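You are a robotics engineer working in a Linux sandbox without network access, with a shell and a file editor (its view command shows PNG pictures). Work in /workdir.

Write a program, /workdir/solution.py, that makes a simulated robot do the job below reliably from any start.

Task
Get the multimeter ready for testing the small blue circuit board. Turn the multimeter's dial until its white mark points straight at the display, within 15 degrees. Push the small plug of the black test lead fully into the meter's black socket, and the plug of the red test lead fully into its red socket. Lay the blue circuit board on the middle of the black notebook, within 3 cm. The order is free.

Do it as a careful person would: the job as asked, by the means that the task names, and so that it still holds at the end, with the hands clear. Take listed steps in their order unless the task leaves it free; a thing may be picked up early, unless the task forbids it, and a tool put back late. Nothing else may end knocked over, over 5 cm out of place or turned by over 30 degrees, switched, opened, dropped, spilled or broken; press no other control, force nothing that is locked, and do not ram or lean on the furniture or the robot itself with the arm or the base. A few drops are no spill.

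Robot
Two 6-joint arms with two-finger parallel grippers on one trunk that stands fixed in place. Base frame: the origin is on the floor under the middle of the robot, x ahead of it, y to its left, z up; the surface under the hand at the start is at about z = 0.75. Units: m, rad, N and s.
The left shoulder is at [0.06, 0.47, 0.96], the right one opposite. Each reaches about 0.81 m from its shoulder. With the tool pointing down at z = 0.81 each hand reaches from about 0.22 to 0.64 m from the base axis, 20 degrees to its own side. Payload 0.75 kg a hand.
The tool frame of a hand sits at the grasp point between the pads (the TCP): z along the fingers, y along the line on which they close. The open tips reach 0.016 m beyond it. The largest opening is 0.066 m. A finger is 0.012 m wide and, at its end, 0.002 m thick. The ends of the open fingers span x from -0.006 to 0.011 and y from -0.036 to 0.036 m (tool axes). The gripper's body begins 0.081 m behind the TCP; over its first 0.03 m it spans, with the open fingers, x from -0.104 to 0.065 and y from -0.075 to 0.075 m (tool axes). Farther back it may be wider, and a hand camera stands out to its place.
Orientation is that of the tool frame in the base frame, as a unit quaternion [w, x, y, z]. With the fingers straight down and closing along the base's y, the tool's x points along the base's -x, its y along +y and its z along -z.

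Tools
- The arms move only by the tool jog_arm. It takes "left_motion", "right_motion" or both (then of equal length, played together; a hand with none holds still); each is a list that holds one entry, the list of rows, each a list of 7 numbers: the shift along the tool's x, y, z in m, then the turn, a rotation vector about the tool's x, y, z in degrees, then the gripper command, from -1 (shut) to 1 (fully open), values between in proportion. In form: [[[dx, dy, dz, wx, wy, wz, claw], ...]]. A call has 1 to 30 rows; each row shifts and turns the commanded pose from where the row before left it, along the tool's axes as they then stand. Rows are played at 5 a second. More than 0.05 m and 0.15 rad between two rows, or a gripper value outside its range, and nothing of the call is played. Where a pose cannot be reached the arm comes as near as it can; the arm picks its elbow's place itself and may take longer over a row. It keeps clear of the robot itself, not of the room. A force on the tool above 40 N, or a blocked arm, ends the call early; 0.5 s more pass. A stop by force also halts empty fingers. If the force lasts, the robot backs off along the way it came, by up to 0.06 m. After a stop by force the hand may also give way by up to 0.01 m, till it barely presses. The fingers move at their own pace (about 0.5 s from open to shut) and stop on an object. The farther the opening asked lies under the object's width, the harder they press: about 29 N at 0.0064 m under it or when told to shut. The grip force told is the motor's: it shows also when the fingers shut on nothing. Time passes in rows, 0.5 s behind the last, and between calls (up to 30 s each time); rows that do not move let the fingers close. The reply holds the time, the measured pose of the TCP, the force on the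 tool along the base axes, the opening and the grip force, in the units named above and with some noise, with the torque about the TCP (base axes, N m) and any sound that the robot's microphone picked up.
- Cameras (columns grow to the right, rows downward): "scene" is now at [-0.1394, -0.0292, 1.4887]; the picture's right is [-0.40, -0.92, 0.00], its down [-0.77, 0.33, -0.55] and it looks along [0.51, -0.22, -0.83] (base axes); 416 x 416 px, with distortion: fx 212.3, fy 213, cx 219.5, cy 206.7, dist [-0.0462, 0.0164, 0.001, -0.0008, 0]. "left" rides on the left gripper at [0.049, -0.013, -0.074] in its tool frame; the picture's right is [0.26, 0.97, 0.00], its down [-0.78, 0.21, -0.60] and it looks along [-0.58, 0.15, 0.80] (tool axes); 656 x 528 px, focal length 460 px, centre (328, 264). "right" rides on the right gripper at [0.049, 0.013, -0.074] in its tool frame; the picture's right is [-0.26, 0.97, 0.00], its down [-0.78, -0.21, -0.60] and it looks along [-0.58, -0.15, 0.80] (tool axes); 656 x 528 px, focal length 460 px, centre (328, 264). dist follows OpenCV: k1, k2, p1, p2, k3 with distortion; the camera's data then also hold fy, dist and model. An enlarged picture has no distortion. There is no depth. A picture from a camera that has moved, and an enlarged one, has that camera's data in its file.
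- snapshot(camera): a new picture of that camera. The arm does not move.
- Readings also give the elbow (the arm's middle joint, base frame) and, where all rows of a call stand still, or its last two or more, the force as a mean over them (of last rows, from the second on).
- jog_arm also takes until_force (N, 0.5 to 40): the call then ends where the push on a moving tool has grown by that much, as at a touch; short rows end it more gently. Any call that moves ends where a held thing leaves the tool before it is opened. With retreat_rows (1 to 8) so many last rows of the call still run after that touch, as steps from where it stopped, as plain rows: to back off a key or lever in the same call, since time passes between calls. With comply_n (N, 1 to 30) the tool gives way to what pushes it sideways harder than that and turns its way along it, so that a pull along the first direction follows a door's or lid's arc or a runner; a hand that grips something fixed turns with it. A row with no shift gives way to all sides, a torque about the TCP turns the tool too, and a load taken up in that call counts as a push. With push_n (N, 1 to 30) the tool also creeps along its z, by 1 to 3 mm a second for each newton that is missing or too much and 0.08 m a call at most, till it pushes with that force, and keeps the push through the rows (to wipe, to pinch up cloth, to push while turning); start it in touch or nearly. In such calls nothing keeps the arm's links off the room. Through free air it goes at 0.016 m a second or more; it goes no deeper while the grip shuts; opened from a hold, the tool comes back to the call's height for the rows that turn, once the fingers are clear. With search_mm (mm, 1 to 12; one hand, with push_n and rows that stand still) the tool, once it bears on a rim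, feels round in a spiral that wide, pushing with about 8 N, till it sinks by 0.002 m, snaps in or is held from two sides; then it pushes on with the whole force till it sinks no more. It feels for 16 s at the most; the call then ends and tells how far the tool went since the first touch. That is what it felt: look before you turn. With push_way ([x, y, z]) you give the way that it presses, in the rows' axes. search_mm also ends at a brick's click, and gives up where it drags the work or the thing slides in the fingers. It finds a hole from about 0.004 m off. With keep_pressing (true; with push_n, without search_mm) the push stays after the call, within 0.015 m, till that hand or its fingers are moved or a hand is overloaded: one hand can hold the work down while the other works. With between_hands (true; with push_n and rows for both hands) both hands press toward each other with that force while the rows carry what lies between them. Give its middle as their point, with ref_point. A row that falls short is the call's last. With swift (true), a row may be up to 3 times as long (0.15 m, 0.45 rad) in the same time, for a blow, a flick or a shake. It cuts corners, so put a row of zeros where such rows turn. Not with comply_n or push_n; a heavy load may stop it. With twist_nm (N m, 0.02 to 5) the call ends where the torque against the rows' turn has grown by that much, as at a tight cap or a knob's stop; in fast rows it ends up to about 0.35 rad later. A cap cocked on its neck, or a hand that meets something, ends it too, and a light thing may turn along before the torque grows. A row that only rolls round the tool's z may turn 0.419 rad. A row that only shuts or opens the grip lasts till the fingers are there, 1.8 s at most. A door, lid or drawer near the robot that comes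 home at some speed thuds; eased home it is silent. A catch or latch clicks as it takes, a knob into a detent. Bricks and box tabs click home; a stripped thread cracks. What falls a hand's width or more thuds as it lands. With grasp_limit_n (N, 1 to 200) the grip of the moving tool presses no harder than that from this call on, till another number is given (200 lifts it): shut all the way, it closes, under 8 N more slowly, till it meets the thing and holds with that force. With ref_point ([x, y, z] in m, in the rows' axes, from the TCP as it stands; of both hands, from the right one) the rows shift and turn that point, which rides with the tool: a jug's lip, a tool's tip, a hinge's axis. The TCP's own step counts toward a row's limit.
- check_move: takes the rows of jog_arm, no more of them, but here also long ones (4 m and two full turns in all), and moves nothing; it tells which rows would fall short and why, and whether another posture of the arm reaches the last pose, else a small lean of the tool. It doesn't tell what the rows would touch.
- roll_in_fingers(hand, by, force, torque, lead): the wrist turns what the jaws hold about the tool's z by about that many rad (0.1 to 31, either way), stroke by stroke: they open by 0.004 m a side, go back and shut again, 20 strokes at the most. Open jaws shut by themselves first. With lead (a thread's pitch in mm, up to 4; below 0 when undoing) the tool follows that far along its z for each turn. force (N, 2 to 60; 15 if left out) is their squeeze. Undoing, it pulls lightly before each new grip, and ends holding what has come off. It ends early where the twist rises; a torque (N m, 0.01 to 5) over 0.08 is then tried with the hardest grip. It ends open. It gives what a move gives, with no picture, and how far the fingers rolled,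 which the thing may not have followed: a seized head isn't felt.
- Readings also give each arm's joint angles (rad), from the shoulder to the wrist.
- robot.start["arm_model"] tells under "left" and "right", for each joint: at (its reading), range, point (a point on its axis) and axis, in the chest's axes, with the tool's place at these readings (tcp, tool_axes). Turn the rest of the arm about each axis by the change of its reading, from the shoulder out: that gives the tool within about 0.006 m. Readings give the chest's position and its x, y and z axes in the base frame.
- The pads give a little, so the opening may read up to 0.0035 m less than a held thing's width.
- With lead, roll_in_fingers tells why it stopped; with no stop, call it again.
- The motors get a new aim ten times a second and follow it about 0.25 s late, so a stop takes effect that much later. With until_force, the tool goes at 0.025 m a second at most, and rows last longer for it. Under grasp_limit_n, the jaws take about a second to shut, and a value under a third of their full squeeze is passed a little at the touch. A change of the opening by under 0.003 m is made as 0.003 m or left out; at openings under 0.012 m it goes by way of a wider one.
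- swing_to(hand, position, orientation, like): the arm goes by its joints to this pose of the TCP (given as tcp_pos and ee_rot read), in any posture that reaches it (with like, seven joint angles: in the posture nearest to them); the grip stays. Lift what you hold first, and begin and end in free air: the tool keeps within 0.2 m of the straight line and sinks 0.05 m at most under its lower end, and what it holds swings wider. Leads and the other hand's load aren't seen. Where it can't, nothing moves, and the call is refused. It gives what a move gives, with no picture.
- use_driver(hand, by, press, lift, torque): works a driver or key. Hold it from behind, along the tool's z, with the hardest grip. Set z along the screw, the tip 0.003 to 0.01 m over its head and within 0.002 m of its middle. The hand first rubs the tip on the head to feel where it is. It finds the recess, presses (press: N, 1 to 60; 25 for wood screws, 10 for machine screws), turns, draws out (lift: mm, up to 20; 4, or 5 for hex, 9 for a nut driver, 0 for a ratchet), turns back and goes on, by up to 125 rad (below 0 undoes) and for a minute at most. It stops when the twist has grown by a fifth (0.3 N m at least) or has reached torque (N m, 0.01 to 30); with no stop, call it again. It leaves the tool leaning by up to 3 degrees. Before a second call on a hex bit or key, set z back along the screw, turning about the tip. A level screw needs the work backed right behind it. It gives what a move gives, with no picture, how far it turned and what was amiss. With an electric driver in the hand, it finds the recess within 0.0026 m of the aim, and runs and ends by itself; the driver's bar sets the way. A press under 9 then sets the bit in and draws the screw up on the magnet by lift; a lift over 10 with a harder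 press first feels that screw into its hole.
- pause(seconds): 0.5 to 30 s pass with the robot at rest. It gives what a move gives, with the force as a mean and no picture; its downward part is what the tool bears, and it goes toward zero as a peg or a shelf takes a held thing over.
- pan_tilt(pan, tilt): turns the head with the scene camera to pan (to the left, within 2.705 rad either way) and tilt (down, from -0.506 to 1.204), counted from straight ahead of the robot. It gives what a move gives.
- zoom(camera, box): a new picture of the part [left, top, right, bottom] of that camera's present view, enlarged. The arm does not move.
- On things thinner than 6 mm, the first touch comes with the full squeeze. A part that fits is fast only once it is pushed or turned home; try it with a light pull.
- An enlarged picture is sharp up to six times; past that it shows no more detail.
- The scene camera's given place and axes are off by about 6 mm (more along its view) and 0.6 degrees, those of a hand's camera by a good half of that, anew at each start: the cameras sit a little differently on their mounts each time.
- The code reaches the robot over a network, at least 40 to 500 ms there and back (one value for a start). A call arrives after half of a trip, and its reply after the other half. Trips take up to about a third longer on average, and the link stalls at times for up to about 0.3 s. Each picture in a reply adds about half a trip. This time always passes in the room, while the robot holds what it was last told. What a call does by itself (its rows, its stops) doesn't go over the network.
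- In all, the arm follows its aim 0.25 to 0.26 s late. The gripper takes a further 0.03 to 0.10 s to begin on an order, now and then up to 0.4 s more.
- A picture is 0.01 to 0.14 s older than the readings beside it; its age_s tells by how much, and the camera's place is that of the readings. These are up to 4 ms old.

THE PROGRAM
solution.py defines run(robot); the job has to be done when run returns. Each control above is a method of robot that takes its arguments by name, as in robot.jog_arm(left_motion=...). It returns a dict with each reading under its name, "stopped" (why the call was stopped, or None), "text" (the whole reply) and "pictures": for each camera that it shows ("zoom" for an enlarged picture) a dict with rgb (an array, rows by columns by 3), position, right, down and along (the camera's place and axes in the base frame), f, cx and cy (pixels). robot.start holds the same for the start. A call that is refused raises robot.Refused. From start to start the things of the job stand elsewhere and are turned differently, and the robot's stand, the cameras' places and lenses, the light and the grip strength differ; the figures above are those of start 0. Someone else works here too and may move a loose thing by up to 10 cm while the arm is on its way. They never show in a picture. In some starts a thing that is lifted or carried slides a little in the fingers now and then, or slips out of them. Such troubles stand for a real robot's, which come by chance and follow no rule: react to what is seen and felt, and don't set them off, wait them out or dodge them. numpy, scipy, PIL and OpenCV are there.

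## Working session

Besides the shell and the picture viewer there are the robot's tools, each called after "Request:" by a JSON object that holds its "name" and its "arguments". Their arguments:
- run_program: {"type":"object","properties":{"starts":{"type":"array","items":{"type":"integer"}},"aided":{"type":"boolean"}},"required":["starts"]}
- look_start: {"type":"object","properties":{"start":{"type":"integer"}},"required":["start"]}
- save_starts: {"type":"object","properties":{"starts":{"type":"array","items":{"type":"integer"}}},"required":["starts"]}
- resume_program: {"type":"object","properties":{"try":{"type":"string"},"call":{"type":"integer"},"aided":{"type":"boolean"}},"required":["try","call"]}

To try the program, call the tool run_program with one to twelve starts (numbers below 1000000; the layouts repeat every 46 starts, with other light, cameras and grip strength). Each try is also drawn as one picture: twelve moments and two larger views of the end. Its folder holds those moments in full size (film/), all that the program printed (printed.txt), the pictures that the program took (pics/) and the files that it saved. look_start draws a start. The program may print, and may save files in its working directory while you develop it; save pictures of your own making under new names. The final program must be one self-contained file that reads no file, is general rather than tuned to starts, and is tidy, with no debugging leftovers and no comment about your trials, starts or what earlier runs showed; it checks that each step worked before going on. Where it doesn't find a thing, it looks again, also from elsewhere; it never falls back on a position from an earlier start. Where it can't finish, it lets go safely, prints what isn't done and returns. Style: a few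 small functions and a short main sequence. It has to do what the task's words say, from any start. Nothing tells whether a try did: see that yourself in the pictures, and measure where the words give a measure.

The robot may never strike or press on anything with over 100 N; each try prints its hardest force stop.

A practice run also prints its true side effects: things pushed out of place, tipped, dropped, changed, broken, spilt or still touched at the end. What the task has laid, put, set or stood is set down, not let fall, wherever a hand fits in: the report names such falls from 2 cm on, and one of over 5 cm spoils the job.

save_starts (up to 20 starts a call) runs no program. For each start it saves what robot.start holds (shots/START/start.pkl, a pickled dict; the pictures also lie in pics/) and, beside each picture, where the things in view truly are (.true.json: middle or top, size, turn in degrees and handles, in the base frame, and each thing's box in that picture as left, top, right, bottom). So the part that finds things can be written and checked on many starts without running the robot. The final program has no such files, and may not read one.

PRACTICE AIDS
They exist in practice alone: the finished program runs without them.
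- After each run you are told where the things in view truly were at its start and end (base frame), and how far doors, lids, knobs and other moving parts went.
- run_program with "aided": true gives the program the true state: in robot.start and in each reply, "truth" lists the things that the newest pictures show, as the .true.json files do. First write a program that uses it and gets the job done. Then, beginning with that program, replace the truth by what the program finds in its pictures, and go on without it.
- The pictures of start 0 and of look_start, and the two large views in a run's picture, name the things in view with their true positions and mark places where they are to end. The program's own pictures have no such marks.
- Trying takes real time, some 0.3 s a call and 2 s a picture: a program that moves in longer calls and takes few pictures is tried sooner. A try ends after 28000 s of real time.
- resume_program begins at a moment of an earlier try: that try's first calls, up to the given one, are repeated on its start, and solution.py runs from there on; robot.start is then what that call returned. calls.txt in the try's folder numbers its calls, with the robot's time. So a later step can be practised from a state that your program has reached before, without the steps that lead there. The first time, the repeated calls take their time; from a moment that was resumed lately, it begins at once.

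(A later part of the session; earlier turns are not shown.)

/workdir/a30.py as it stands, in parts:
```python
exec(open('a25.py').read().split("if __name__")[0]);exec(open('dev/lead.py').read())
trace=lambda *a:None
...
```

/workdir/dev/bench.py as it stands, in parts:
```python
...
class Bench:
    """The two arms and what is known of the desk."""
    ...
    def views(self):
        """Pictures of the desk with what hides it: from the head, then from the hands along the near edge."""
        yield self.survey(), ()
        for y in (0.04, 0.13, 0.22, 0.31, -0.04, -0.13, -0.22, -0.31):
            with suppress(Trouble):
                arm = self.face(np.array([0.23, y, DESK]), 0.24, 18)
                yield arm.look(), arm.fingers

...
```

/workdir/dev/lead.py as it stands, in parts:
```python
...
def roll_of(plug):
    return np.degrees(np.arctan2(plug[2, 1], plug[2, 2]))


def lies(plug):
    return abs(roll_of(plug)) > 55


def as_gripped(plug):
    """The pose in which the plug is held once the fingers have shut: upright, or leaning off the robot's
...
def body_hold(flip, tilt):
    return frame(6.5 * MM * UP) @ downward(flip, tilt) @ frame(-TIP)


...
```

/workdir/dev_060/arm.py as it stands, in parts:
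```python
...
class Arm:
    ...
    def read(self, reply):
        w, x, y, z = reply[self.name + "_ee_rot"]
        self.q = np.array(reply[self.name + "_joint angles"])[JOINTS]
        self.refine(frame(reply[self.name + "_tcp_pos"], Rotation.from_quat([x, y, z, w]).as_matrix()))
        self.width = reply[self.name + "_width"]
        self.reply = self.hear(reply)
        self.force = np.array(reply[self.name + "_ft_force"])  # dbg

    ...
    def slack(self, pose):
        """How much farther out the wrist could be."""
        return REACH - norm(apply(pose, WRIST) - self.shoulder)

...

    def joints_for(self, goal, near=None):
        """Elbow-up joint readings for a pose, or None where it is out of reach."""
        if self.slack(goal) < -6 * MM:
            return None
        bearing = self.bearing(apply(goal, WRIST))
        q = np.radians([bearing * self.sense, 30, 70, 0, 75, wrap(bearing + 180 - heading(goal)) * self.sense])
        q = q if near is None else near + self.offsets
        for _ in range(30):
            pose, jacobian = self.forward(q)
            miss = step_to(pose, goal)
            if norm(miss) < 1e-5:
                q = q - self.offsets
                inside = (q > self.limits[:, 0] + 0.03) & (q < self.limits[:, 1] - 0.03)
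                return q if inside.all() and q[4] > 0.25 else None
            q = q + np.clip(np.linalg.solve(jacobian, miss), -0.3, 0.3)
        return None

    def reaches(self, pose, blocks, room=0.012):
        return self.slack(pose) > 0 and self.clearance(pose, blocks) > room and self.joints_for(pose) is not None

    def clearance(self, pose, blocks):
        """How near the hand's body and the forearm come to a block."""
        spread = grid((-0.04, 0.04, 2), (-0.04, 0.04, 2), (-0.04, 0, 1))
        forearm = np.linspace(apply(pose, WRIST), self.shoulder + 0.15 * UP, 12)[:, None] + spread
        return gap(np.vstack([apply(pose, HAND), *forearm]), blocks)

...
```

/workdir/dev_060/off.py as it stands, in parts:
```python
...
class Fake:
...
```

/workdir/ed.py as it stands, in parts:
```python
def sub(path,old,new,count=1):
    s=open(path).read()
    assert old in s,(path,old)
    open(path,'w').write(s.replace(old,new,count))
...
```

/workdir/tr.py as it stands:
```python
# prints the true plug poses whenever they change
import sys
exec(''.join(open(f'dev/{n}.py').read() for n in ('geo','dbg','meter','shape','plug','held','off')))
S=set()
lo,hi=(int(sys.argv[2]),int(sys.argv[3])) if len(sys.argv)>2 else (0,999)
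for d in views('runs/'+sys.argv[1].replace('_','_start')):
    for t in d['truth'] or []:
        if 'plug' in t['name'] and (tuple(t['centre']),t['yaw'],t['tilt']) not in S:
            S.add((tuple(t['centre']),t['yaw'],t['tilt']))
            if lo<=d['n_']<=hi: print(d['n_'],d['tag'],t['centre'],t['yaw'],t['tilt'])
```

Request:
{"name": "run_program", "arguments": {"starts": [12,4,7], "aided": true}}

```text
start 12: the program ran to its end; ended at 503 s after 233 calls; force stops 0; side effects: none; picture: runs/061_start12/film.png
truly, at the start (base frame, m): range dial middle [0.442, -0.011, 0.78], turned to 45.0 degrees (shut 0.0, open 270.0); test lead plug middle [0.391, -0.122, 0.757], turned 53.0 degrees; multimeter middle [0.442, -0.007, 0.763], turned -1.0 degrees; test lead plug middle [0.297, 0.095, 0.757], turned 104.0 degrees; salvaged circuit board middle [0.435, -0.119, 0.754], turned 0.0 degrees; notebook middle [0.64, -0.118, 0.756], turned 94.0 degrees; test probe middle [0.342, -0.26, 0.755], turned -90.0 degrees; spare circuit board middle [0.42, -0.24, 0.754], turned -90.0 degrees; test lead middle [0.323, -0.005, 0.753]; test lead middle [0.351, 0.17, 0.752]; ruler middle [0.476, -0.36, 0.751], turned -90.0 degrees; glass fuse middle [0.542, -0.303, 0.757], turned -98.0 degrees; test probe middle [0.402, 0.19, 0.755], turned -90.0 degrees; blown fuse middle [0.582, -0.304, 0.757], turned -88.0 degrees; steel parts dish middle [0.35, -0.48, 0.771], turned -90.0 degrees; power resistor middle [0.536, -0.408, 0.758], turned -84.0 degrees
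truly, at the end (base frame, m): range dial middle [0.442, -0.008, 0.78], turned to 45.0 degrees (shut 0.0, open 270.0); test lead plug middle [0.453, -0.062, 0.784], turned 73.0 degrees; multimeter middle [0.442, -0.004, 0.763], turned -1.0 degrees; test lead plug middle [0.455, -0.037, 0.784], turned -90.0 degrees; salvaged circuit board middle [0.436, -0.117, 0.754], turned 2.0 degrees; notebook middle [0.64, -0.118, 0.756], turned 94.0 degrees; test lead middle [0.342, -0.019, 0.755]; case screw middle [0.552, 0.057, 0.756], turned 50.0 degrees; case screw middle [0.566, 0.047, 0.756], turned -50.0 degrees; screw tray middle [0.575, 0.05, 0.756], turned -94.0 degrees; case screw middle [0.579, 0.056, 0.756], turned 5.0 degrees; case screw middle [0.593, 0.044, 0.756], turned -10.0 degrees; small battery middle [0.529, 0.138, 0.759], turned -78.0 degrees; spare circuit board middle [0.42, -0.24, 0.754], turned -90.0 degrees; test lead middle [0.37, 0.17, 0.757]; small battery middle [0.574, 0.139, 0.759], turned -98.0 degrees
truly, parts that move: range dial turns from 0 (shut) to 270 (open) degrees: 45 at the start, 45 to 45 on the way, 45 at the end
Trouble: toppled.
Trouble: toppled.
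Trouble: toppled.
PLAN roll 3
TROUBLE toppled 
PLAN roll -102
PLAN hand red left 4.41 flip 2 [300.  60. 815.] ya
SEATED red 1.7 [-0.   0.1  0.5 -0.6 -0.1  1.8]
PLAN roll -1
TROUBLE toppled 
PLAN roll 0
TROUBLE toppled 
PLAN roll 2
SEATED black 1.97 [-0.2 -0.2  0.3 -0.   0.  -0.3]

start 4: the program ran to its end; ended at 562 s after 279 calls; force stops 0; side effects: none; picture: runs/061_start4/film.png
truly, at the start (base frame, m): range dial middle [0.293, 0.042, 0.78], turned to 45.0 degrees (shut 0.0, open 270.0); test lead plug middle [0.408, -0.195, 0.757], turned 59.0 degrees; multimeter middle [0.297, 0.042, 0.763], turned -83.0 degrees; test lead plug middle [0.445, 0.1, 0.757], turned -105.0 degrees; salvaged circuit board middle [0.281, -0.157, 0.754], turned 53.0 degrees; notebook middle [0.609, -0.122, 0.756], turned 10.0 degrees; spare circuit board middle [0.42, -0.24, 0.754], turned -90.0 degrees; test probe middle [0.342, -0.26, 0.755], turned -90.0 degrees; ruler middle [0.476, -0.36, 0.751], turned -90.0 degrees; glass fuse middle [0.542, -0.302, 0.757], turned -98.0 degrees; blown fuse middle [0.582, -0.304, 0.757], turned -88.0 degrees; power resistor middle [0.536, -0.408, 0.758], turned -84.0 degrees; test probe middle [0.402, 0.19, 0.755], turned -89.0 degrees; steel parts dish middle [0.35, -0.48, 0.771], turned -90.0 degrees; test lead middle [0.322, -0.042, 0.752]; parts tray middle [0.585, -0.37, 0.758], turned -92.0 degrees
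truly, at the end (base frame, m): range dial middle [0.294, 0.046, 0.78], turned to 45.0 degrees (shut 0.0, open 270.0); test lead plug middle [0.404, -0.199, 0.756], turned 47.0 degrees; multimeter middle [0.298, 0.046, 0.763], turned -85.0 degrees; test lead plug middle [0.264, 0.034, 0.784], turned -115.0 degrees; salvaged circuit board middle [0.281, -0.157, 0.754], turned 53.0 degrees; notebook middle [0.609, -0.122, 0.756], turned 10.0 degrees; spare circuit board middle [0.42, -0.24, 0.754], turned -90.0 degrees; test probe middle [0.342, -0.258, 0.755], turned -86.0 degrees; ruler middle [0.476, -0.36, 0.751], turned -90.0 degrees; test lead middle [0.323, -0.038, 0.752]; parts tray middle [0.585, -0.37, 0.758], turned -92.0 degrees; steel parts dish middle [0.35, -0.48, 0.771], turned -90.0 degrees; test lead middle [0.354, 0.208, 0.757]; case screw middle [0.566, 0.047, 0.756], turned -50.0 degrees; test probe middle [0.402, 0.19, 0.755], turned -90.0 degrees; case screw middle [0.552, 0.058, 0.756], turned 50.0 degrees
truly, parts that move: range dial turns from 0 (shut) to 270 (open) degrees: 45 at the start, 45 to 45 on the way, 45 at the end
Trouble: toppled.
Trouble: the plug is not in the fingers.
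Trouble: toppled.
Trouble: the plug is not in the fingers.
Trouble: a place is out of the right arm's reach.
Trouble: a place is out of the right arm's reach.
Trouble: a place is out of the right arm's reach.
Trouble: a place is out of the right arm's reach.
PLAN roll 0
TROUBLE toppled 
PLAN roll -65
PLAN hand red left -0.09 flip 12 [300.  60. 815.] 
STOP right [-0.8 -1.3 -1.2] 0.16 stopped in row 2 
TROUBLE the plug is not in the fingers 
PLAN roll -2
SEATED red 1.54 [ 0.2 -0.2  1.  -0.4 -0.1  0.4]
PLAN roll 3
TROUBLE toppled 
PLAN roll -53
TROUBLE the plug is not in the fingers 
PLAN roll -52
TROUBLE a place is out of the right arm's reach 
PLAN roll -52
TROUBLE a place is out of the right arm's reach 
PLAN roll -52
TROUBLE a place is out of the right arm's reach 
PLAN roll -52
TROUBLE a place is out of the right arm's reach

start 7: the program ran to its end; ended at 385 s after 181 calls; force stops 0; side effects: none; picture: runs/061_start7/film.png
truly, at the start (base frame, m): range dial middle [0.364, -0.011, 0.78], turned to 45.0 degrees (shut 0.0, open 270.0); multimeter middle [0.36, -0.011, 0.763], turned 96.0 degrees; salvaged circuit board middle [0.307, -0.092, 0.754], turned -103.0 degrees; notebook middle [0.561, -0.112, 0.756], turned 84.0 degrees; test lead middle [0.297, 0.233, 0.754]; test probe middle [0.35, 0.24, 0.756], turned -90.0 degrees; small battery middle [0.479, 0.188, 0.759], turned -78.0 degrees; case screw middle [0.502, 0.107, 0.756], turned 50.0 degrees; test probe middle [0.292, -0.21, 0.755], turned -89.0 degrees; case screw middle [0.516, 0.097, 0.756], turned -50.0 degrees; spare circuit board middle [0.37, -0.19, 0.754], turned -90.0 degrees; small battery middle [0.461, 0.246, 0.759], turned -87.0 degrees; screw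 tray middle [0.525, 0.1, 0.756], turned -94.0 degrees; case screw middle [0.529, 0.106, 0.756], turned 5.0 degrees; small battery middle [0.524, 0.189, 0.759], turned -98.0 degrees; case screw middle [0.544, 0.094, 0.756], turned -10.0 degrees
truly, at the end (base frame, m): range dial middle [0.365, -0.01, 0.78], turned to 45.0 degrees (shut 0.0, open 270.0); test lead plug middle [0.298, 0.028, 0.758], turned -24.0 degrees; multimeter middle [0.361, -0.011, 0.763], turned 96.0 degrees; test lead plug middle [0.396, 0.001, 0.784], turned 80.0 degrees; salvaged circuit board middle [0.307, -0.092, 0.754], turned -103.0 degrees; notebook middle [0.561, -0.112, 0.756], turned 84.0 degrees; test lead middle [0.182, 0.007, 0.698]; test lead middle [0.329, 0.207, 0.757]; test probe middle [0.292, -0.21, 0.755], turned -89.0 degrees; case screw middle [0.502, 0.107, 0.756], turned 50.0 degrees; spare circuit board middle [0.37, -0.19, 0.754], turned -90.0 degrees; test probe middle [0.349, 0.24, 0.756], turned -90.0 degrees; case screw middle [0.516, 0.097, 0.756], turned -50.0 degrees; steel parts dish middle [0.3, -0.43, 0.771], turned -90.0 degrees; screw tray middle [0.525, 0.1, 0.756], turned -94.0 degrees; small battery middle [0.479, 0.188, 0.759], turned -78.0 degrees
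truly, parts that move: range dial turns from 0 (shut) to 270 (open) degrees: 45 at the start, 45 to 45 on the way, 45 at the end; computer power button slides from 0 (shut) to 2 (open) mm: -0 at the start, -0 to -0 on the way, -0 at the end
Trouble: toppled.
Trouble: toppled.
Trouble: the black plug is out of reach.
Trouble: the black plug is out of reach.
Trouble: the black plug is out of reach.
Trouble: the black plug is out of reach.
Trouble: the black plug is out of reach.
Trouble: the black plug is out of reach.
PLAN roll 3
TROUBLE toppled 
PLAN roll 0
TROUBLE toppled 
PLAN roll 1
SEATED red 1.59 [ 0.  -0.   0.7  0.4 -0.1 -1.1]
PLAN roll -29
TROUBLE the black plug is out of reach 
PLAN roll -28
TROUBLE the black plug is out of reach 
PLAN roll -29
TROUBLE the black plug is out of reach 
PLAN roll -28
TROUBLE the black plug is out of reach 
PLAN roll -28
TROUBLE the black plug is out of reach 
PLAN roll -29
TROUBLE the black plug is out of reach
```

```bash
cd /workdir && grep -v -E '^(sight|keep|offsets|mount|   glide|   nudge|HEARD)' runs/061_start4/log.txt | cut -c1-190 | sed -n '12,200p' | grep -n -v -E 'press|over|glimpse' | cut -c1-200 | head -90; python3 tr.py 061_4 | tail -30
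```

```text
1:PLAN red 0.22 left flip 180 tilt 12 swing 15
2:  travel left 0.81 [441.9 105.9 806.3] yaw 76.6 z [-0.048 -0.201 -0.978]
3:see plug red 1.65 [441.8 101.3 750.8] yaw 76.5 z [ 0.013 -0.001  1.   ] 1
4:see plug red 1.76 [441.9 101.4 750.6] yaw 76.5 z [ 0.014 -0.002  1.   ] 1
5:plug shut None [441.5 102.6 772.9] yaw 76.3 z [-0.055 -0.196 -0.979] [-5.   5.2  3. ] [-0.13, -0.14, 0.01] 0.0078 30.8 []
6:see held 1.05 [-1.4  0.8  0.8  1.7  6.8  5.3] 0.0078
7:  travel left 0.88 [419.9 112.2 821. ] yaw 71.7 z [ 0.891 -0.341 -0.3  ]
8:TROUBLE toppled 
9:  travel left 0.81 [ 250.  320. 1000.] yaw 135.0 z [ 0. -0. -1.]
10:meter 0.53 [298.5  35.3 776. ] yaw -85.0 z [0. 0. 1.] [(array([0.4 , 0.26]), array([0.89, 0.58]))]
11:  travel left 0.95 [431.6 106.5 815.2] yaw 136.1 z [-0.063  0.06  -0.996]
12:see plug red 0.61 [438.8  86.5 749.3] yaw 124.2 z [ 0.16  -0.017  0.987] 7
13:see plug red 0.93 [434.5  79.7 753.3] yaw 121.1 z [0.538 0.518 0.665] 47
14:see plug red 1.61 [445.4  85.  755.1] yaw 94.8 z [-0.893 -0.184  0.41 ] -65
15:PLAN roll -65
16:PLAN hand red left -0.09 flip 12 [300.  60. 815.] yaw 150.0 z [-0.321 -0.557  0.766]
17:  travel left 0.95 [ 250.  320. 1000.] yaw 135.0 z [ 0. -0. -1.]
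18:  travel right 0.81 [278.8  13.2 864. ] yaw -115.3 z [-0.037 -0.079 -0.996]
19:  travel right 0.81 [318.   -9.3 855. ] yaw -7.0 z [ 0.181  0.382 -0.906]
20:  travel right 0.81 [263.1  32.5 861.7] yaw 136.5 z [ 0.181  0.382 -0.906]
21:  travel right 0.81 [261.6 -23.1 838. ] yaw -115.3 z [ 0.181  0.382 -0.906]
22:  travel right 0.81 [ 250. -320. 1000.] yaw -135.0 z [ 0.  0. -1.]
23:  travel left 0.95 [433.8 104.3 804.7] yaw 94.8 z [ 0.017 -0.207 -0.978]
24:see plug red 1.52 [445.2  87.6 755.7] yaw 94.5 z [-0.889 -0.182  0.421] -64
25:see plug red 2.23 [445.5  87.6 755. ] yaw 94.5 z [-0.89  -0.182  0.418] -64
26:plug shut None [434.6  99.6 771.7] yaw 94.1 z [ 0.014 -0.203 -0.979] [-13.1  11.2   2.8] [-0.25, -0.27, 0.08] 0.006 31.0 []
27:  travel left 0.95 [288.5  69.3 831.3] yaw 159.1 z [-0.196 -0.753 -0.628]
28:  travel right 0.81 [320.7 -29.3 894.8] yaw -6.6 z [-0.218  0.741 -0.635]
29:see plug red 1.68 [312.6  44.8 824.5] yaw 136.5 z [-0.37  -0.537  0.758] -40
30:  travel right 0.81 [310.7  17.7 851.9] yaw -4.9 z [-0.283  0.78  -0.558]
31:see plug red 1.78 [299.6  57.8 818.1] yaw 150.4 z [-0.24  -0.605  0.759] -40
32:see plug red 1.97 [299.8  57.4 818.3] yaw 149.7 z [-0.243 -0.596  0.766] -40
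33:plug shut None [301.3  40.6 833.5] yaw -5.1 z [-0.278  0.771 -0.573] [-1.4 -4.1  4.4] [0.02, 0.26, 0.39] 0.0072 30.9 []
34:  travel left 0.95 [ 250.  320. 1000.] yaw 135.0 z [ 0. -0. -1.]
35:see held 1.85 [-0.3  0.6  0.5  0.5  0.2 -2.3] 0.0072
36:  travel right 0.81 [266.7  13.7 825.7] yaw -83.8 z [-0.06   0.558 -0.828]
37:see held 1.5 [ 0.7 -0.2 -0.3  0.  -0.  -2.3] 0.0072
38:see held 1.86 [-0.1  0.   0.1  0.1  0.  -2.3] 0.0072
41:see held 1.63 [ 0.6 -0.1 -0.2  0.1 -0.3 -2.3] 0.0072
44:STOP right [-0.8 -1.3 -1.2] 0.16 stopped in row 2 (right hand): the held thing left the tool; the commanded pose is now the measured one
46:PUSH right 0.16 6 False
48:TROUBLE the plug is not in the fingers 
49:  travel left 0.81 [ 250.  320. 1000.] yaw 135.0 z [ 0. -0. -1.]
50:  travel right 0.81 [ 250. -320. 1000.] yaw -135.0 z [ 0.  0. -1.]
51:meter 0.58 [299.2  39.4 776. ] yaw -85.0 z [0. 0. 1.] [(array([0.4 , 0.26]), array([0.9 , 0.58]))]
52:  travel left 0.81 [270.8  27.  841.2] yaw 59.9 z [-0.037  0.079 -0.996]
53:see plug red 1.37 [258.4  35.3 778.1] yaw 93.1 z [-0.027 -0.113  0.993] -2
54:PLAN roll -2
55:PLAN red 0.54 right flip 0 tilt 12 swing 60
56:  travel left 0.81 [ 250.  320. 1000.] yaw 135.0 z [ 0. -0. -1.]
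57:  travel right 0.81 [258.9  21.8 831.8] yaw -86.9 z [-0.017  0.315 -0.949]
58:see plug red 1.73 [262.9  26.6 778. ] yaw 89.9 z [-0.025 -0.101  0.995] -1
59:see plug red 2.07 [262.8  26.7 777.3] yaw 89.9 z [-0.026 -0.104  0.994] -1
60:plug shut None [262.5  25.1 800.4] yaw -89.7 z [ 0.008  0.312 -0.95 ] [-3.7 -9.9  3.8] [-0.16, 0.17, 0.0] 0.0078 31.7 []
61:see held 1.53 [-0.4  0.3 -0.  -1.4  0.   0.7] 0.0078
62:  travel right 0.81 [261.9  32.3 828. ] yaw -113.2 z [ 0.081  0.213 -0.974]
63:see held 1.61 [ 0.3 -0.1 -0.4 -0.7  0.1  0.1] 0.0078
64:see held 1.69 [ 0.1 -0.  -0.2 -0.8  0.1 -0.7] 0.0078
67:see held 1.72 [-0.1 -0.   0.1 -0.9  0.1 -0.7] 0.0078
72:PUSH right 0.094 10 True
73:  travel right 0.81 [ 250. -320. 1000.] yaw -135.0 z [ 0.  0. -1.]
74:  travel left 0.81 [279.3  25.1 849.3] yaw 116.9 z [-0.155  0.305 -0.94 ]
75:SEATED red 1.54 [ 0.2 -0.2  1.  -0.4 -0.1  0.4]
76:  travel left 0.81 [ 250.  320. 1000.] yaw 135.0 z [ 0. -0. -1.]
77:guess 0.78 [ 416.7 -199.6  750. ] yaw -120.0 z [0. 0. 1.]
78:  travel right 0.81 [ 425.9 -186.7  814. ] yaw -142.9 z [-0.273 -0.207 -0.94 ]
79:see plug black 1.73 [ 413.  -193.7  751.5] yaw -124.7 z [-0.063 -0.005  0.998] 3
80:PLAN roll 3
81:PLAN black 1.39 right flip 180 tilt 2 swing 0
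82:  travel right 0.81 [ 412.  -194.5  806.9] yaw -124.7 z [ 0.043  0.062 -0.997]
83:see plug black 1.82 [ 411.8 -194.9  751. ] yaw -124.0 z [-0.022 -0.021  1.   ] 0
84:see plug black 1.99 [ 411.3 -195.2  751.1] yaw -124.1 z [ 0.001 -0.008  1.   ] 0
85:plug shut None [ 413.3 -193.   772.8] yaw -123.9 z [ 0.027  0.036 -0.999] [-10.6  -7.4   1.7] [0.21, -0.41, 0.05] 0.0078 30.6 []
86:see held 1.76 [ 0.3 -0.5 -0.6 -0.3 -0.3 -0.1] 0.0078
87:  travel right 0.81 [ 435.  -195.6  818.9] yaw -126.4 z [-0.762  0.568 -0.312]
88:TROUBLE toppled 
89:  travel right 0.81 [ 250. -320. 1000.] yaw -135.0 z [ 0.  0. -1.]
90:meter 0.54 [299.2  39.4 776. ] yaw -85.0 z [0. 0. 1.] [(array([0.4 , 0.26]), array([0.89, 0.58]))]
91:  travel right 0.81 [ 427.3 -174.8  814. ] yaw -141.8 z [-0.269 -0.211 -0.94 ]
92:see plug black 0.9 [ 409.6 -196.6  749.9] yaw -127.7 z [ 0.218 -0.433  0.874] -26
93:see plug black 2.08 [ 406.1 -195.1  752.8] yaw -127.1 z [ 0.517 -0.635  0.575] -53
94:PLAN roll -53
95:PLAN black 1.36 right flip 180 tilt 2 swing 0
96:  travel right 0.81 [ 400.9 -211.1  800.2] yaw -127.1 z [ 0.213  0.281 -0.936]
97:see plug black 2.25 [ 405.6 -196.9  753.5] yaw -126.7 z [ 0.509 -0.643  0.572] -52
98:see plug black 2.3 [ 404.6 -197.8  754. ] yaw -126.8 z [ 0.513 -0.636  0.577] -52
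99:plug shut None [ 407.6 -202.7  772.3] yaw -127.2 z [ 0.221  0.293 -0.93 ] [-7.6 -4.7  7.1] [-0.01, 0.05, 0.08] 0.012 31.3 []
100:TROUBLE the plug is not in the fingers 
101:SWING right [ -1. -20. -12. -32.   7.  30.] [ -1. -26.  -6.   8.  -0. -13.] None
102:  travel right 0.81 [ 250. -320. 1000.] yaw -135.0 z [ 0.  0. -1.]
3 sight [0.408, -0.195, 0.757] 59.0 0
3 sight [0.445, 0.1, 0.757] -105.0 0
10 held [0.438, 0.106, 0.776] -100.0 6
12 plug [0.44, 0.085, 0.759] -87.0 66
19 plug [0.297, 0.051, 0.832] -42.0 41
20 plug [0.285, 0.062, 0.826] -29.0 40
21 plug [0.284, 0.062, 0.827] -29.0 40
22 held [0.284, 0.063, 0.826] -31.0 40
23 held [0.26, 0.032, 0.806] -85.0 1
25 held [0.261, 0.03, 0.795] -85.0 0
26 sight [0.261, 0.03, 0.794] -85.0 0
27 held [0.262, 0.029, 0.789] -86.0 1
29 sight [0.258, 0.036, 0.785] -89.0 6
31 sight [0.408, -0.195, 0.757] 57.0 0
35 held [0.256, 0.031, 0.805] -89.0 5
36 held [0.26, 0.041, 0.82] -113.0 2
37 sight [0.26, 0.042, 0.82] -113.0 2
38 held [0.264, 0.034, 0.794] -115.0 1
40 held [0.264, 0.034, 0.792] -115.0 1
41 sight [0.263, 0.034, 0.791] -115.0 1
42 sight [0.264, 0.034, 0.784] -115.0 0
45 plug [0.408, -0.194, 0.757] 57.0 0
48 held [0.404, -0.199, 0.782] 57.0 1
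50 plug [0.406, -0.2, 0.756] 54.0 55
54 plug [0.404, -0.199, 0.756] 47.0 55
```

```bash
cd /workdir && grep -E '^(keep|see plug|PLAN|TROUBLE|guess)' runs/061_start7/log.txt | cut -c1-160 | tail -24; python3 tr.py 061_7 | tail -8
```

```text
keep 41 plug
PLAN roll -29
TROUBLE the black plug is out of reach 
keep 42 survey
see plug black 1.48 [315.8  31.7 753.4] yaw 155.3 z [-0.394 -0.336  0.856] -28
keep 43 plug
PLAN roll -28
TROUBLE the black plug is out of reach 
keep 44 survey
see plug black 1.17 [314.   31.5 752.8] yaw 156.1 z [-0.405 -0.341  0.848] -28
see plug black 1.17 [314.   31.5 752.8] yaw 156.1 z [-0.404 -0.342  0.848] -28
see plug black 0.65 [317.9   7.1 753.4] yaw 7.0 z [-0.124  0.991  0.047] -87
see plug black 1.13 [308.2  26.8 764.8] yaw 156.3 z [ 0.249  0.19  -0.95 ] 164
keep 45 plug
PLAN roll -28
TROUBLE the black plug is out of reach 
keep 46 survey
see plug black 1.07 [313.3  31.3 751.8] yaw 157.0 z [-0.364 -0.375  0.852] -29
see plug black 1.07 [313.3  31.3 751.8] yaw 157.0 z [-0.365 -0.376  0.852] -29
see plug black 0.6 [314.2   6.6 758.2] yaw 7.5 z [-0.131  0.984  0.117] -83
see plug black 1.03 [308.1  26.  764.1] yaw 157.2 z [ 0.206  0.231 -0.951] 163
keep 47 plug
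PLAN roll -29
TROUBLE the black plug is out of reach 
23 held [0.215, 0.224, 0.785] 80.0 3
24 held [0.4, -0.001, 0.817] 80.0 5
26 held [0.397, 0.0, 0.793] 80.0 4
27 sight [0.397, 0.0, 0.792] 80.0 4
28 held [0.396, 0.001, 0.788] 81.0 3
29 sight [0.396, 0.0, 0.788] 81.0 3
30 sight [0.298, 0.028, 0.758] -24.0 32
30 sight [0.396, 0.001, 0.784] 80.0 0
```

```bash
cd /workdir && grep -v -E '^(sight|keep|offsets|mount|HEARD)' runs/061_start4/log.txt | cut -c1-170 | tail -42 | head -24
```

```text
  travel right 0.81 [ 398.1 -209.2  800.6] yaw -134.3 z [ 0.245  0.251 -0.937]
see plug black 2.2 [ 404.9 -195.5  753.6] yaw -133.9 z [ 0.421 -0.698  0.579] -52
   glide [-3.4 -3.  -6.5] [ -1.3  -3.6   1.3 -11.7  -2.3  13.4]
   nudge [3.4 3.  6.5] [-0.9 -2.3 -2.4] [  0.3 -37.3   0.1   2.7  -4.7  -7.5]
   nudge [0.9 2.3 2.4] [0.3 0.3 0.5] [  0.2 -36.1  -1.   -1.5  -1.5   3.3]
see plug black 2.33 [ 404.7 -195.7  753.6] yaw -133.9 z [ 0.421 -0.699  0.579] -52
TROUBLE a place is out of the right arm's reach 
   glide [-0.9 -0.9 -1.5] [ -2.  -36.8   1.8   3.5  -0.5  -8.3]
  travel right 0.81 [ 250. -320. 1000.] yaw -135.0 z [ 0.  0. -1.]
meter 0.55 [299.2  39.4 776. ] yaw -85.0 z [0. 0. 1.] [(array([0.4 , 0.26]), array([0.89, 0.58]))]
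  travel right 0.81 [ 405.4 -198.5  815.8] yaw -86.3 z [-0.068 -0.054 -0.996]
see plug black 0.94 [ 413.6 -201.1  752.8] yaw -132.7 z [-0.56   0.184  0.808] 32
see plug black 1.72 [ 405.9 -194.4  754.6] yaw -134.0 z [ 0.432 -0.695  0.575] -52
PLAN roll -52
PLAN black 1.35 right flip 180 tilt 2 swing 0
  travel right 0.81 [ 398.6 -209.9  801.9] yaw -134.0 z [ 0.25   0.259 -0.933]
see plug black 2.28 [ 404.7 -195.5  753.7] yaw -133.8 z [ 0.42  -0.701  0.577] -52
TROUBLE a place is out of the right arm's reach 
   glide [ 0.2  0.8 -2.1] [ -2.2 -36.7   2.1  -0.8   1.7  -2.1]
  travel right 0.81 [ 250. -320. 1000.] yaw -135.0 z [ 0.  0. -1.]
meter 0.55 [299.2  39.4 776. ] yaw -85.0 z [0. 0. 1.] [(array([0.4 , 0.26]), array([0.89, 0.58]))]
  travel right 0.81 [ 404.4 -184.1  815.1] yaw 163.4 z [-0.068 -0.054 -0.996]
see plug black 1.75 [ 405.  -193.5  753.2] yaw -134.7 z [ 0.427 -0.692  0.582] -52
PLAN roll -52
```

```bash
cd /workdir && cat > /tmp/c1.py <<'EOF'
import sys
exec(''.join(open(f'dev/{n}.py').read() for n in ('geo','dbg','meter','shape','plug','held','arm','bench','dial','board','lead','off')))
def trace(*a): pass
b=Bench(Fake(4));a=b.arms[1]
print(a.limits.T)
D=[d for d in views('runs/061_start4') if d['tag']=='plug']
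P=D[-1]['P'];print(roll_of(P))
G=as_gripped(P);print(G)
for flip,tilt in product((180,0),(12,2,-10)):
    pose=G@body_hold(flip,tilt)
    lim=a.limits.copy();a.limits=lim*0+[-9,9];q=a.joints_for(pose);a.limits=lim
    print(flip,tilt,q,a.slack(pose),a.clearance(pose,b.blocks))
EOF
python3 /tmp/c1.py
```

```text
[[-3.0543 -1.8151  0.0349 -3.0543 -1.8326 -3.0543]
 [ 3.0543  1.2217  3.1067  3.0543  2.1991  3.0543]]
-52.04132890109361
[[-0.6498  0.7211 -0.2404  0.4094]
 [-0.6763 -0.6928 -0.2502 -0.199 ]
 [-0.347   0.      0.9379  0.7482]
 [ 0.      0.      0.      1.    ]]
180 12 None 0.2608047654784032 0.020981148226612012
180 2 None 0.22838243776387007 0.037306509651925834
180 -10 [ 0.6458  0.5281  1.8749  0.053   0.5625 -0.2027] 0.18545494984736416 0.05513277571283992
0 12 [0.6462 0.5315 1.8666 0.0407 0.6    2.9497] 0.18355879197458352 0.07149523326127816
0 2 [0.6305 0.4786 2.0219 0.1696 0.33   2.8141] 0.21965625563633184 0.05289899632985384
0 -10 None 0.259245884543528 0.024204641466298638
```

```bash
cd /workdir && cat > /tmp/ed2.py <<'EOF'
from ed import *
A='dev/arm.py'
sub(A,'''    def joints_for(self, goal, near=None):
        """Elbow-up joint readings for a pose, or None where it is out of reach."""''','''    def joints_for(self, goal, near=None, margin=0.02):
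        """Elbow-up joint readings for a pose, or None where it is out of reach."""''')
sub(A,'''                inside = (q > self.limits[:, 0] + 0.03) & (q < self.limits[:, 1] - 0.03)
                return q if inside.all() and q[4] > 0.25 else None''','''                inside = (q > self.limits[:, 0] + margin) & (q < self.limits[:, 1] - margin)
                return q if inside.all() and q[4] > 0.12 + 4 * margin else None''')
sub(A,'''        return self.slack(pose) > 0 and self.clearance(pose, blocks) > room and self.joints_for(pose) is not None
''','''        clear = self.slack(pose) > 0 and self.clearance(pose, blocks) > room
        return clear and self.joints_for(pose, margin=0.05) is not None
''')
sub('dev/lead.py','abs(roll_of(plug)) > 55','abs(roll_of(plug)) > 47')
EOF
python3 /tmp/ed2.py && ./mk.sh xlib.py main.py
```

```text
(no output)
```

Request:
{"name": "run_program", "arguments": {"starts": [75,78,94,73,54,56], "aided": true}}

```text
start 75: the program ran to its end; ended at 377 s after 222 calls; force stops 0; side effects: none; picture: runs/062_start75/film.png
truly, at the start (base frame, m): range dial middle [0.29, 0.093, 0.78], turned to 45.0 degrees (shut 0.0, open 270.0); multimeter middle [0.293, 0.096, 0.763], turned -48.0 degrees; test lead plug middle [0.369, 0.184, 0.757], turned -175.0 degrees; salvaged circuit board middle [0.25, -0.046, 0.754], turned -97.0 degrees; notebook middle [0.582, -0.019, 0.756], turned 175.0 degrees; spare circuit board middle [0.37, -0.14, 0.754], turned -90.0 degrees; test probe middle [0.291, -0.16, 0.756], turned -90.0 degrees; test lead middle [0.371, 0.295, 0.754]; test probe middle [0.352, 0.29, 0.755], turned -90.0 degrees; small battery middle [0.479, 0.238, 0.759], turned -78.0 degrees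; small battery middle [0.461, 0.296, 0.759], turned -87.0 degrees; case screw middle [0.502, 0.158, 0.756], turned 50.0 degrees; small battery middle [0.495, 0.295, 0.759], turned -91.0 degrees; case screw middle [0.516, 0.147, 0.756], turned -50.0 degrees; small battery middle [0.524, 0.239, 0.759], turned -98.0 degrees; battery tray middle [0.51, 0.27, 0.758], turned -88.0 degrees
truly, at the end (base frame, m): range dial middle [0.284, 0.091, 0.78], turned to 135.0 degrees (shut 0.0, open 270.0); test lead plug middle [0.254, 0.044, 0.784], turned 58.0 degrees; multimeter middle [0.287, 0.094, 0.763], turned -48.0 degrees; test lead plug middle [0.272, 0.062, 0.784], turned -140.0 degrees; salvaged circuit board middle [0.571, -0.017, 0.767], turned 135.0 degrees; notebook middle [0.581, -0.02, 0.756], turned 175.0 degrees; steel parts dish middle [0.3, -0.38, 0.771], turned -90.0 degrees; test lead middle [0.345, 0.272, 0.756]; test probe middle [0.352, 0.29, 0.755], turned -90.0 degrees; test probe middle [0.298, -0.155, 0.755], turned -94.0 degrees; ruler middle [0.426, -0.26, 0.751], turned -90.0 degrees; spare circuit board middle [0.37, -0.14, 0.754], turned -90.0 degrees; small battery middle [0.461, 0.296, 0.759], turned -87.0 degrees; power resistor middle [0.486, -0.308, 0.758], turned -84.0 degrees; small battery middle [0.479, 0.238, 0.759], turned -78.0 degrees; small battery middle [0.495, 0.295, 0.759], turned -91.0 degrees
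truly, parts that move: range dial turns from 0 (shut) to 270 (open) degrees: 45 at the start, 44.2 to 135 on the way, 135 at the end
All done.
PLAN black 0.4 right flip 180 tilt 12 swing 15
PUSH right 0.076 10 True
PLAN red 0.2 left flip 180 tilt 12 swing 0
PUSH left 0.137 22 True

start 78: the program ran to its end; ended at 490 s after 221 calls; force stops 0; side effects: none; picture: runs/062_start78/film.png
truly, at the start (base frame, m): range dial middle [0.371, 0.037, 0.78], turned to 45.0 degrees (shut 0.0, open 270.0); test lead plug middle [0.436, -0.148, 0.757], turned 33.0 degrees; multimeter middle [0.37, 0.033, 0.763], turned 162.0 degrees; salvaged circuit board middle [0.445, -0.091, 0.754], turned 40.0 degrees; notebook middle [0.646, -0.135, 0.756], turned -178.0 degrees; test lead middle [0.344, 0.171, 0.756]; test probe middle [0.402, 0.19, 0.755], turned -90.0 degrees; test lead middle [0.278, -0.046, 0.747]; small battery middle [0.529, 0.138, 0.759], turned -78.0 degrees; small battery middle [0.511, 0.196, 0.759], turned -87.0 degrees; case screw middle [0.552, 0.058, 0.756], turned 50.0 degrees; case screw middle [0.566, 0.047, 0.756], turned -50.0 degrees; small battery middle [0.545, 0.195, 0.759], turned -91.0 degrees; test probe middle [0.342, -0.26, 0.755], turned -90.0 degrees; small battery middle [0.574, 0.139, 0.759], turned -98.0 degrees; battery tray middle [0.56, 0.17, 0.758], turned -88.0 degrees
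truly, at the end (base frame, m): range dial middle [0.369, 0.033, 0.78], turned to 135.0 degrees (shut 0.0, open 270.0); test lead plug middle [0.376, 0.082, 0.784], turned 165.0 degrees; multimeter middle [0.368, 0.03, 0.763], turned 162.0 degrees; test lead plug middle [0.361, 0.067, 0.784], turned 28.0 degrees; salvaged circuit board middle [0.647, -0.134, 0.767], turned 30.0 degrees; notebook middle [0.646, -0.135, 0.756], turned -178.0 degrees; test probe middle [0.338, -0.26, 0.755], turned -90.0 degrees; test lead middle [0.345, 0.172, 0.758]; steel parts dish middle [0.35, -0.48, 0.771], turned -90.0 degrees; spare circuit board middle [0.42, -0.24, 0.754], turned -90.0 degrees; test probe middle [0.402, 0.19, 0.755], turned -90.0 degrees; ruler middle [0.476, -0.36, 0.751], turned -90.0 degrees; small battery middle [0.511, 0.196, 0.759], turned -87.0 degrees; glass fuse middle [0.542, -0.302, 0.757], turned -98.0 degrees; power resistor middle [0.536, -0.408, 0.758], turned -84.0 degrees; test lead middle [0.316, 0.006, 0.762]
truly, parts that move: range dial turns from 0 (shut) to 270 (open) degrees: 45 at the start, 43.5 to 135 on the way, 135 at the end
All done.
PLAN red 0.65 left flip 0 tilt -10 swing -45
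PUSH left 0.088 18 True
PLAN black 0.0 right flip 0 tilt 12 swing None
STOPOVER
PLAN black 2.86 left flip 0 tilt 12 swing -90
PUSH left 0.124 14 True

start 94: the program ran to its end; ended at 389 s after 195 calls; force stops 0; side effects: none; picture: runs/062_start94/film.png
truly, at the start (base frame, m): range dial middle [0.366, -0.05, 0.78], turned to 45.0 degrees (shut 0.0, open 270.0); multimeter middle [0.37, -0.05, 0.763], turned -90.0 degrees; salvaged circuit board middle [0.346, -0.128, 0.754], turned 168.0 degrees; notebook middle [0.603, -0.176, 0.756], turned -180.0 degrees; spare circuit board middle [0.37, -0.29, 0.754], turned -90.0 degrees; test probe middle [0.288, -0.31, 0.755], turned -90.0 degrees; ruler middle [0.426, -0.41, 0.751], turned -90.0 degrees; glass fuse middle [0.492, -0.353, 0.757], turned -98.0 degrees; test lead middle [0.279, -0.054, 0.754]; blown fuse middle [0.532, -0.354, 0.757], turned -88.0 degrees; test lead middle [0.297, 0.144, 0.752]; power resistor middle [0.486, -0.458, 0.758], turned -84.0 degrees; test probe middle [0.352, 0.14, 0.755], turned -90.0 degrees; parts tray middle [0.535, -0.42, 0.758], turned -92.0 degrees; steel parts dish middle [0.3, -0.53, 0.771], turned -90.0 degrees; glass fuse middle [0.572, -0.355, 0.757], turned -78.0 degrees
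truly, at the end (base frame, m): range dial middle [0.362, -0.05, 0.78], turned to 135.0 degrees (shut 0.0, open 270.0); test lead plug middle [0.309, -0.067, 0.784], turned 16.0 degrees; multimeter middle [0.366, -0.05, 0.763], turned -89.0 degrees; test lead plug middle [0.328, -0.059, 0.784], turned -93.0 degrees; salvaged circuit board middle [0.6, -0.171, 0.767], turned -149.0 degrees; notebook middle [0.603, -0.176, 0.756], turned -180.0 degrees; test probe middle [0.288, -0.31, 0.755], turned -90.0 degrees; spare circuit board middle [0.37, -0.29, 0.754], turned -90.0 degrees; test lead middle [0.303, 0.139, 0.755]; test probe middle [0.352, 0.14, 0.755], turned -90.0 degrees; ruler middle [0.426, -0.41, 0.751], turned -90.0 degrees; steel parts dish middle [0.3, -0.53, 0.771], turned -90.0 degrees; glass fuse middle [0.492, -0.353, 0.757], turned -98.0 degrees; plastic jug middle [0.384, 0.587, 0.818], turned -10.0 degrees; test lead middle [0.266, -0.047, 0.755]; computer tower middle [0.601, 0.367, 0.935], turned -90.0 degrees
truly, parts that move: range dial turns from 0 (shut) to 270 (open) degrees: 45 at the start, 44.4 to 135 on the way, 135 at the end; computer power button slides from 0 (shut) to 2 (open) mm: -0 at the start, -0 to -0 on the way, -0 at the end
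All done.
PLAN red 1.06 left flip 180 tilt 22 swing 90
PUSH left 0.058 26 True
PLAN black 0.79 right flip 180 tilt 12 swing 15
PUSH right 0.138 14 True

start 73: the program ran to its end; ended at 424 s after 198 calls; force stops 0; side effects: meter was pushed out of place; picture: runs/062_start73/film.png
truly, at the start (base frame, m): range dial middle [0.418, -0.029, 0.78], turned to 45.0 degrees (shut 0.0, open 270.0); multimeter middle [0.422, -0.028, 0.763], turned -81.0 degrees; salvaged circuit board middle [0.32, -0.13, 0.754], turned -160.0 degrees; notebook middle [0.61, -0.116, 0.756], turned 93.0 degrees; test lead middle [0.341, 0.137, 0.752]; test probe middle [0.402, 0.19, 0.755], turned -90.0 degrees; test lead middle [0.243, -0.083, 0.743]; ruler middle [0.476, -0.36, 0.751], turned -90.0 degrees; small battery middle [0.529, 0.138, 0.759], turned -78.0 degrees; case screw middle [0.552, 0.057, 0.756], turned 50.0 degrees; case screw middle [0.566, 0.047, 0.756], turned -50.0 degrees; power resistor middle [0.536, -0.408, 0.758], turned -84.0 degrees; spare circuit board middle [0.42, -0.24, 0.754], turned -90.0 degrees; glass fuse middle [0.542, -0.303, 0.757], turned -98.0 degrees; small battery middle [0.511, 0.196, 0.759], turned -87.0 degrees; screw tray middle [0.575, 0.05, 0.756], turned -94.0 degrees
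truly, at the end (base frame, m): range dial middle [0.466, -0.073, 0.78], turned to 135.0 degrees (shut 0.0, open 270.0); test lead plug middle [0.472, -0.128, 0.784], turned 95.0 degrees; multimeter middle [0.466, -0.069, 0.763], turned -10.0 degrees; test lead plug middle [0.469, -0.107, 0.784], turned -17.0 degrees; salvaged circuit board middle [0.608, -0.104, 0.767], turned -148.0 degrees; notebook middle [0.613, -0.116, 0.756], turned 92.0 degrees; steel parts dish middle [0.35, -0.48, 0.771], turned -90.0 degrees; spare circuit board middle [0.42, -0.24, 0.754], turned -90.0 degrees; test probe middle [0.402, 0.19, 0.755], turned -90.0 degrees; test lead middle [0.363, 0.123, 0.755]; ruler middle [0.476, -0.36, 0.751], turned -90.0 degrees; test lead middle [0.449, -0.116, 0.767]; small battery middle [0.511, 0.196, 0.759], turned -87.0 degrees; glass fuse middle [0.542, -0.303, 0.757], turned -98.0 degrees; power resistor middle [0.536, -0.408, 0.758], turned -84.0 degrees; small battery middle [0.545, 0.195, 0.759], turned -91.0 degrees
truly, parts that move: range dial turns from 0 (shut) to 270 (open) degrees: 45 at the start, 44.2 to 135 on the way, 135 at the end
Trouble: the multimeter is not where it was seen.
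All done.
PLAN red 1.39 right flip 180 tilt 2 swing 90
PUSH right 0.039 10 True
PLAN black 0.34 right flip 180 tilt 12 swing 15
PUSH right 0.097 14 True

start 54: the program ran to its end; ended at 680 s after 404 calls; force stops 0; side effects: none; picture: runs/062_start54/film.png
truly, at the start (base frame, m): range dial middle [0.352, 0.066, 0.78], turned to 45.0 degrees (shut 0.0, open 270.0); test lead plug middle [0.384, -0.009, 0.757], turned 13.0 degrees; multimeter middle [0.348, 0.067, 0.763], turned 82.0 degrees; salvaged circuit board middle [0.291, -0.024, 0.754], turned -119.0 degrees; notebook middle [0.574, 0.005, 0.756], turned 92.0 degrees; test probe middle [0.398, 0.29, 0.755], turned -90.0 degrees; test lead middle [0.291, 0.249, 0.741]; test probe middle [0.342, -0.16, 0.755], turned -89.0 degrees; small battery middle [0.511, 0.296, 0.759], turned -87.0 degrees; spare circuit board middle [0.42, -0.14, 0.754], turned -90.0 degrees; small battery middle [0.529, 0.238, 0.759], turned -78.0 degrees; test lead middle [0.26, 0.084, 0.752]; small battery middle [0.545, 0.295, 0.759], turned -91.0 degrees; case screw middle [0.552, 0.157, 0.756], turned 50.0 degrees; battery tray middle [0.56, 0.27, 0.758], turned -88.0 degrees; small battery middle [0.574, 0.239, 0.759], turned -98.0 degrees
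truly, at the end (base frame, m): range dial middle [0.352, 0.075, 0.78], turned to 135.0 degrees (shut 0.0, open 270.0); test lead plug middle [0.403, 0.079, 0.784], turned 116.0 degrees; multimeter middle [0.348, 0.076, 0.763], turned 84.0 degrees; test lead plug middle [0.381, 0.086, 0.784], turned -3.0 degrees; salvaged circuit board middle [0.564, 0.009, 0.767], turned -44.0 degrees; notebook middle [0.573, 0.005, 0.756], turned 92.0 degrees; steel parts dish middle [0.35, -0.38, 0.771], turned -90.0 degrees; test lead middle [0.326, 0.221, 0.757]; test probe middle [0.398, 0.29, 0.755], turned -90.0 degrees; test lead middle [0.311, 0.092, 0.764]; ruler middle [0.476, -0.26, 0.751], turned -90.0 degrees; spare circuit board middle [0.42, -0.14, 0.754], turned -90.0 degrees; small battery middle [0.511, 0.296, 0.759], turned -87.0 degrees; test probe middle [0.373, -0.092, 0.755], turned -129.0 degrees; small battery middle [0.529, 0.238, 0.759], turned -78.0 degrees; power resistor middle [0.536, -0.308, 0.758], turned -84.0 degrees
truly, parts that move: range dial turns from 0 (shut) to 270 (open) degrees: 45 at the start, 44.9 to 135 on the way, 135 at the end
All done.
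PLAN black 1.21 left flip 0 tilt 12 swing -60
PUSH left 0.105 18 True
PLAN red 0.27 left flip 0 tilt 2 swing 0
PUSH left 0.074 30 False
STOPOVER
PLAN red 0.24 left flip 180 tilt 12 swing -15
PUSH left 0.115 18 True
PLAN red 0.45 left flip 0 tilt 2 swing 0
PUSH left 0.078 18 True
PUSH left 0.077 26 True
STOPOVER
PLAN red 0.23 left flip 180 tilt 12 swing -15
PUSH left 0.118 14 True
PLAN red 0.74 left flip 180 tilt 12 swing 0
PUSH left 0.121 14 True

start 56: the program ran to its end; ended at 514 s after 241 calls; force stops 0; side effects: none; picture: runs/062_start56/film.png
truly, at the start (base frame, m): range dial middle [0.432, -0.008, 0.78], turned to 45.0 degrees (shut 0.0, open 270.0); multimeter middle [0.428, -0.008, 0.763], turned 91.0 degrees; salvaged circuit board middle [0.356, -0.157, 0.754], turned -37.0 degrees; notebook middle [0.647, -0.083, 0.756], turned -91.0 degrees; test lead middle [0.315, 0.203, 0.754]; test probe middle [0.398, 0.19, 0.755], turned -90.0 degrees; test lead middle [0.248, 0.033, 0.73]; small battery middle [0.529, 0.138, 0.759], turned -78.0 degrees; small battery middle [0.511, 0.196, 0.759], turned -87.0 degrees; test probe middle [0.342, -0.26, 0.755], turned -89.0 degrees; case screw middle [0.552, 0.058, 0.756], turned 50.0 degrees; small battery middle [0.545, 0.195, 0.759], turned -91.0 degrees; spare circuit board middle [0.42, -0.24, 0.754], turned -90.0 degrees; battery tray middle [0.56, 0.17, 0.758], turned -88.0 degrees; case screw middle [0.566, 0.047, 0.756], turned -50.0 degrees; small battery middle [0.574, 0.139, 0.759], turned -98.0 degrees
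truly, at the end (base frame, m): range dial middle [0.462, -0.059, 0.78], turned to 135.0 degrees (shut 0.0, open 270.0); test lead plug middle [0.513, -0.039, 0.784], turned -117.0 degrees; multimeter middle [0.458, -0.059, 0.763], turned 91.0 degrees; test lead plug middle [0.491, -0.046, 0.784], turned 17.0 degrees; salvaged circuit board middle [0.638, -0.081, 0.767], turned -60.0 degrees; notebook middle [0.646, -0.084, 0.756], turned -92.0 degrees; test probe middle [0.341, -0.26, 0.755], turned -86.0 degrees; steel parts dish middle [0.35, -0.48, 0.771], turned -90.0 degrees; test probe middle [0.398, 0.19, 0.755], turned -90.0 degrees; spare circuit board middle [0.42, -0.24, 0.754], turned -90.0 degrees; test lead middle [0.367, 0.158, 0.756]; ruler middle [0.476, -0.36, 0.751], turned -90.0 degrees; small battery middle [0.511, 0.196, 0.759], turned -87.0 degrees; glass fuse middle [0.542, -0.302, 0.757], turned -98.0 degrees; test lead middle [0.32, -0.024, 0.753]; power resistor middle [0.536, -0.408, 0.758], turned -84.0 degrees
truly, parts that move: range dial turns from 0 (shut) to 270 (open) degrees: 45 at the start, 45 to 135.2 on the way, 135 at the end
Trouble: the sights of the multimeter do not agree.
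All done.
PLAN black 1.3 right flip 0 tilt 32 swing 60
PUSH right 0.072 10 True
PLAN red 0.0 left flip 0 tilt 12 swing None
STOPOVER
PLAN red 0.86 right flip 180 tilt 22 swing 15
PUSH right 0.044 18 True
```

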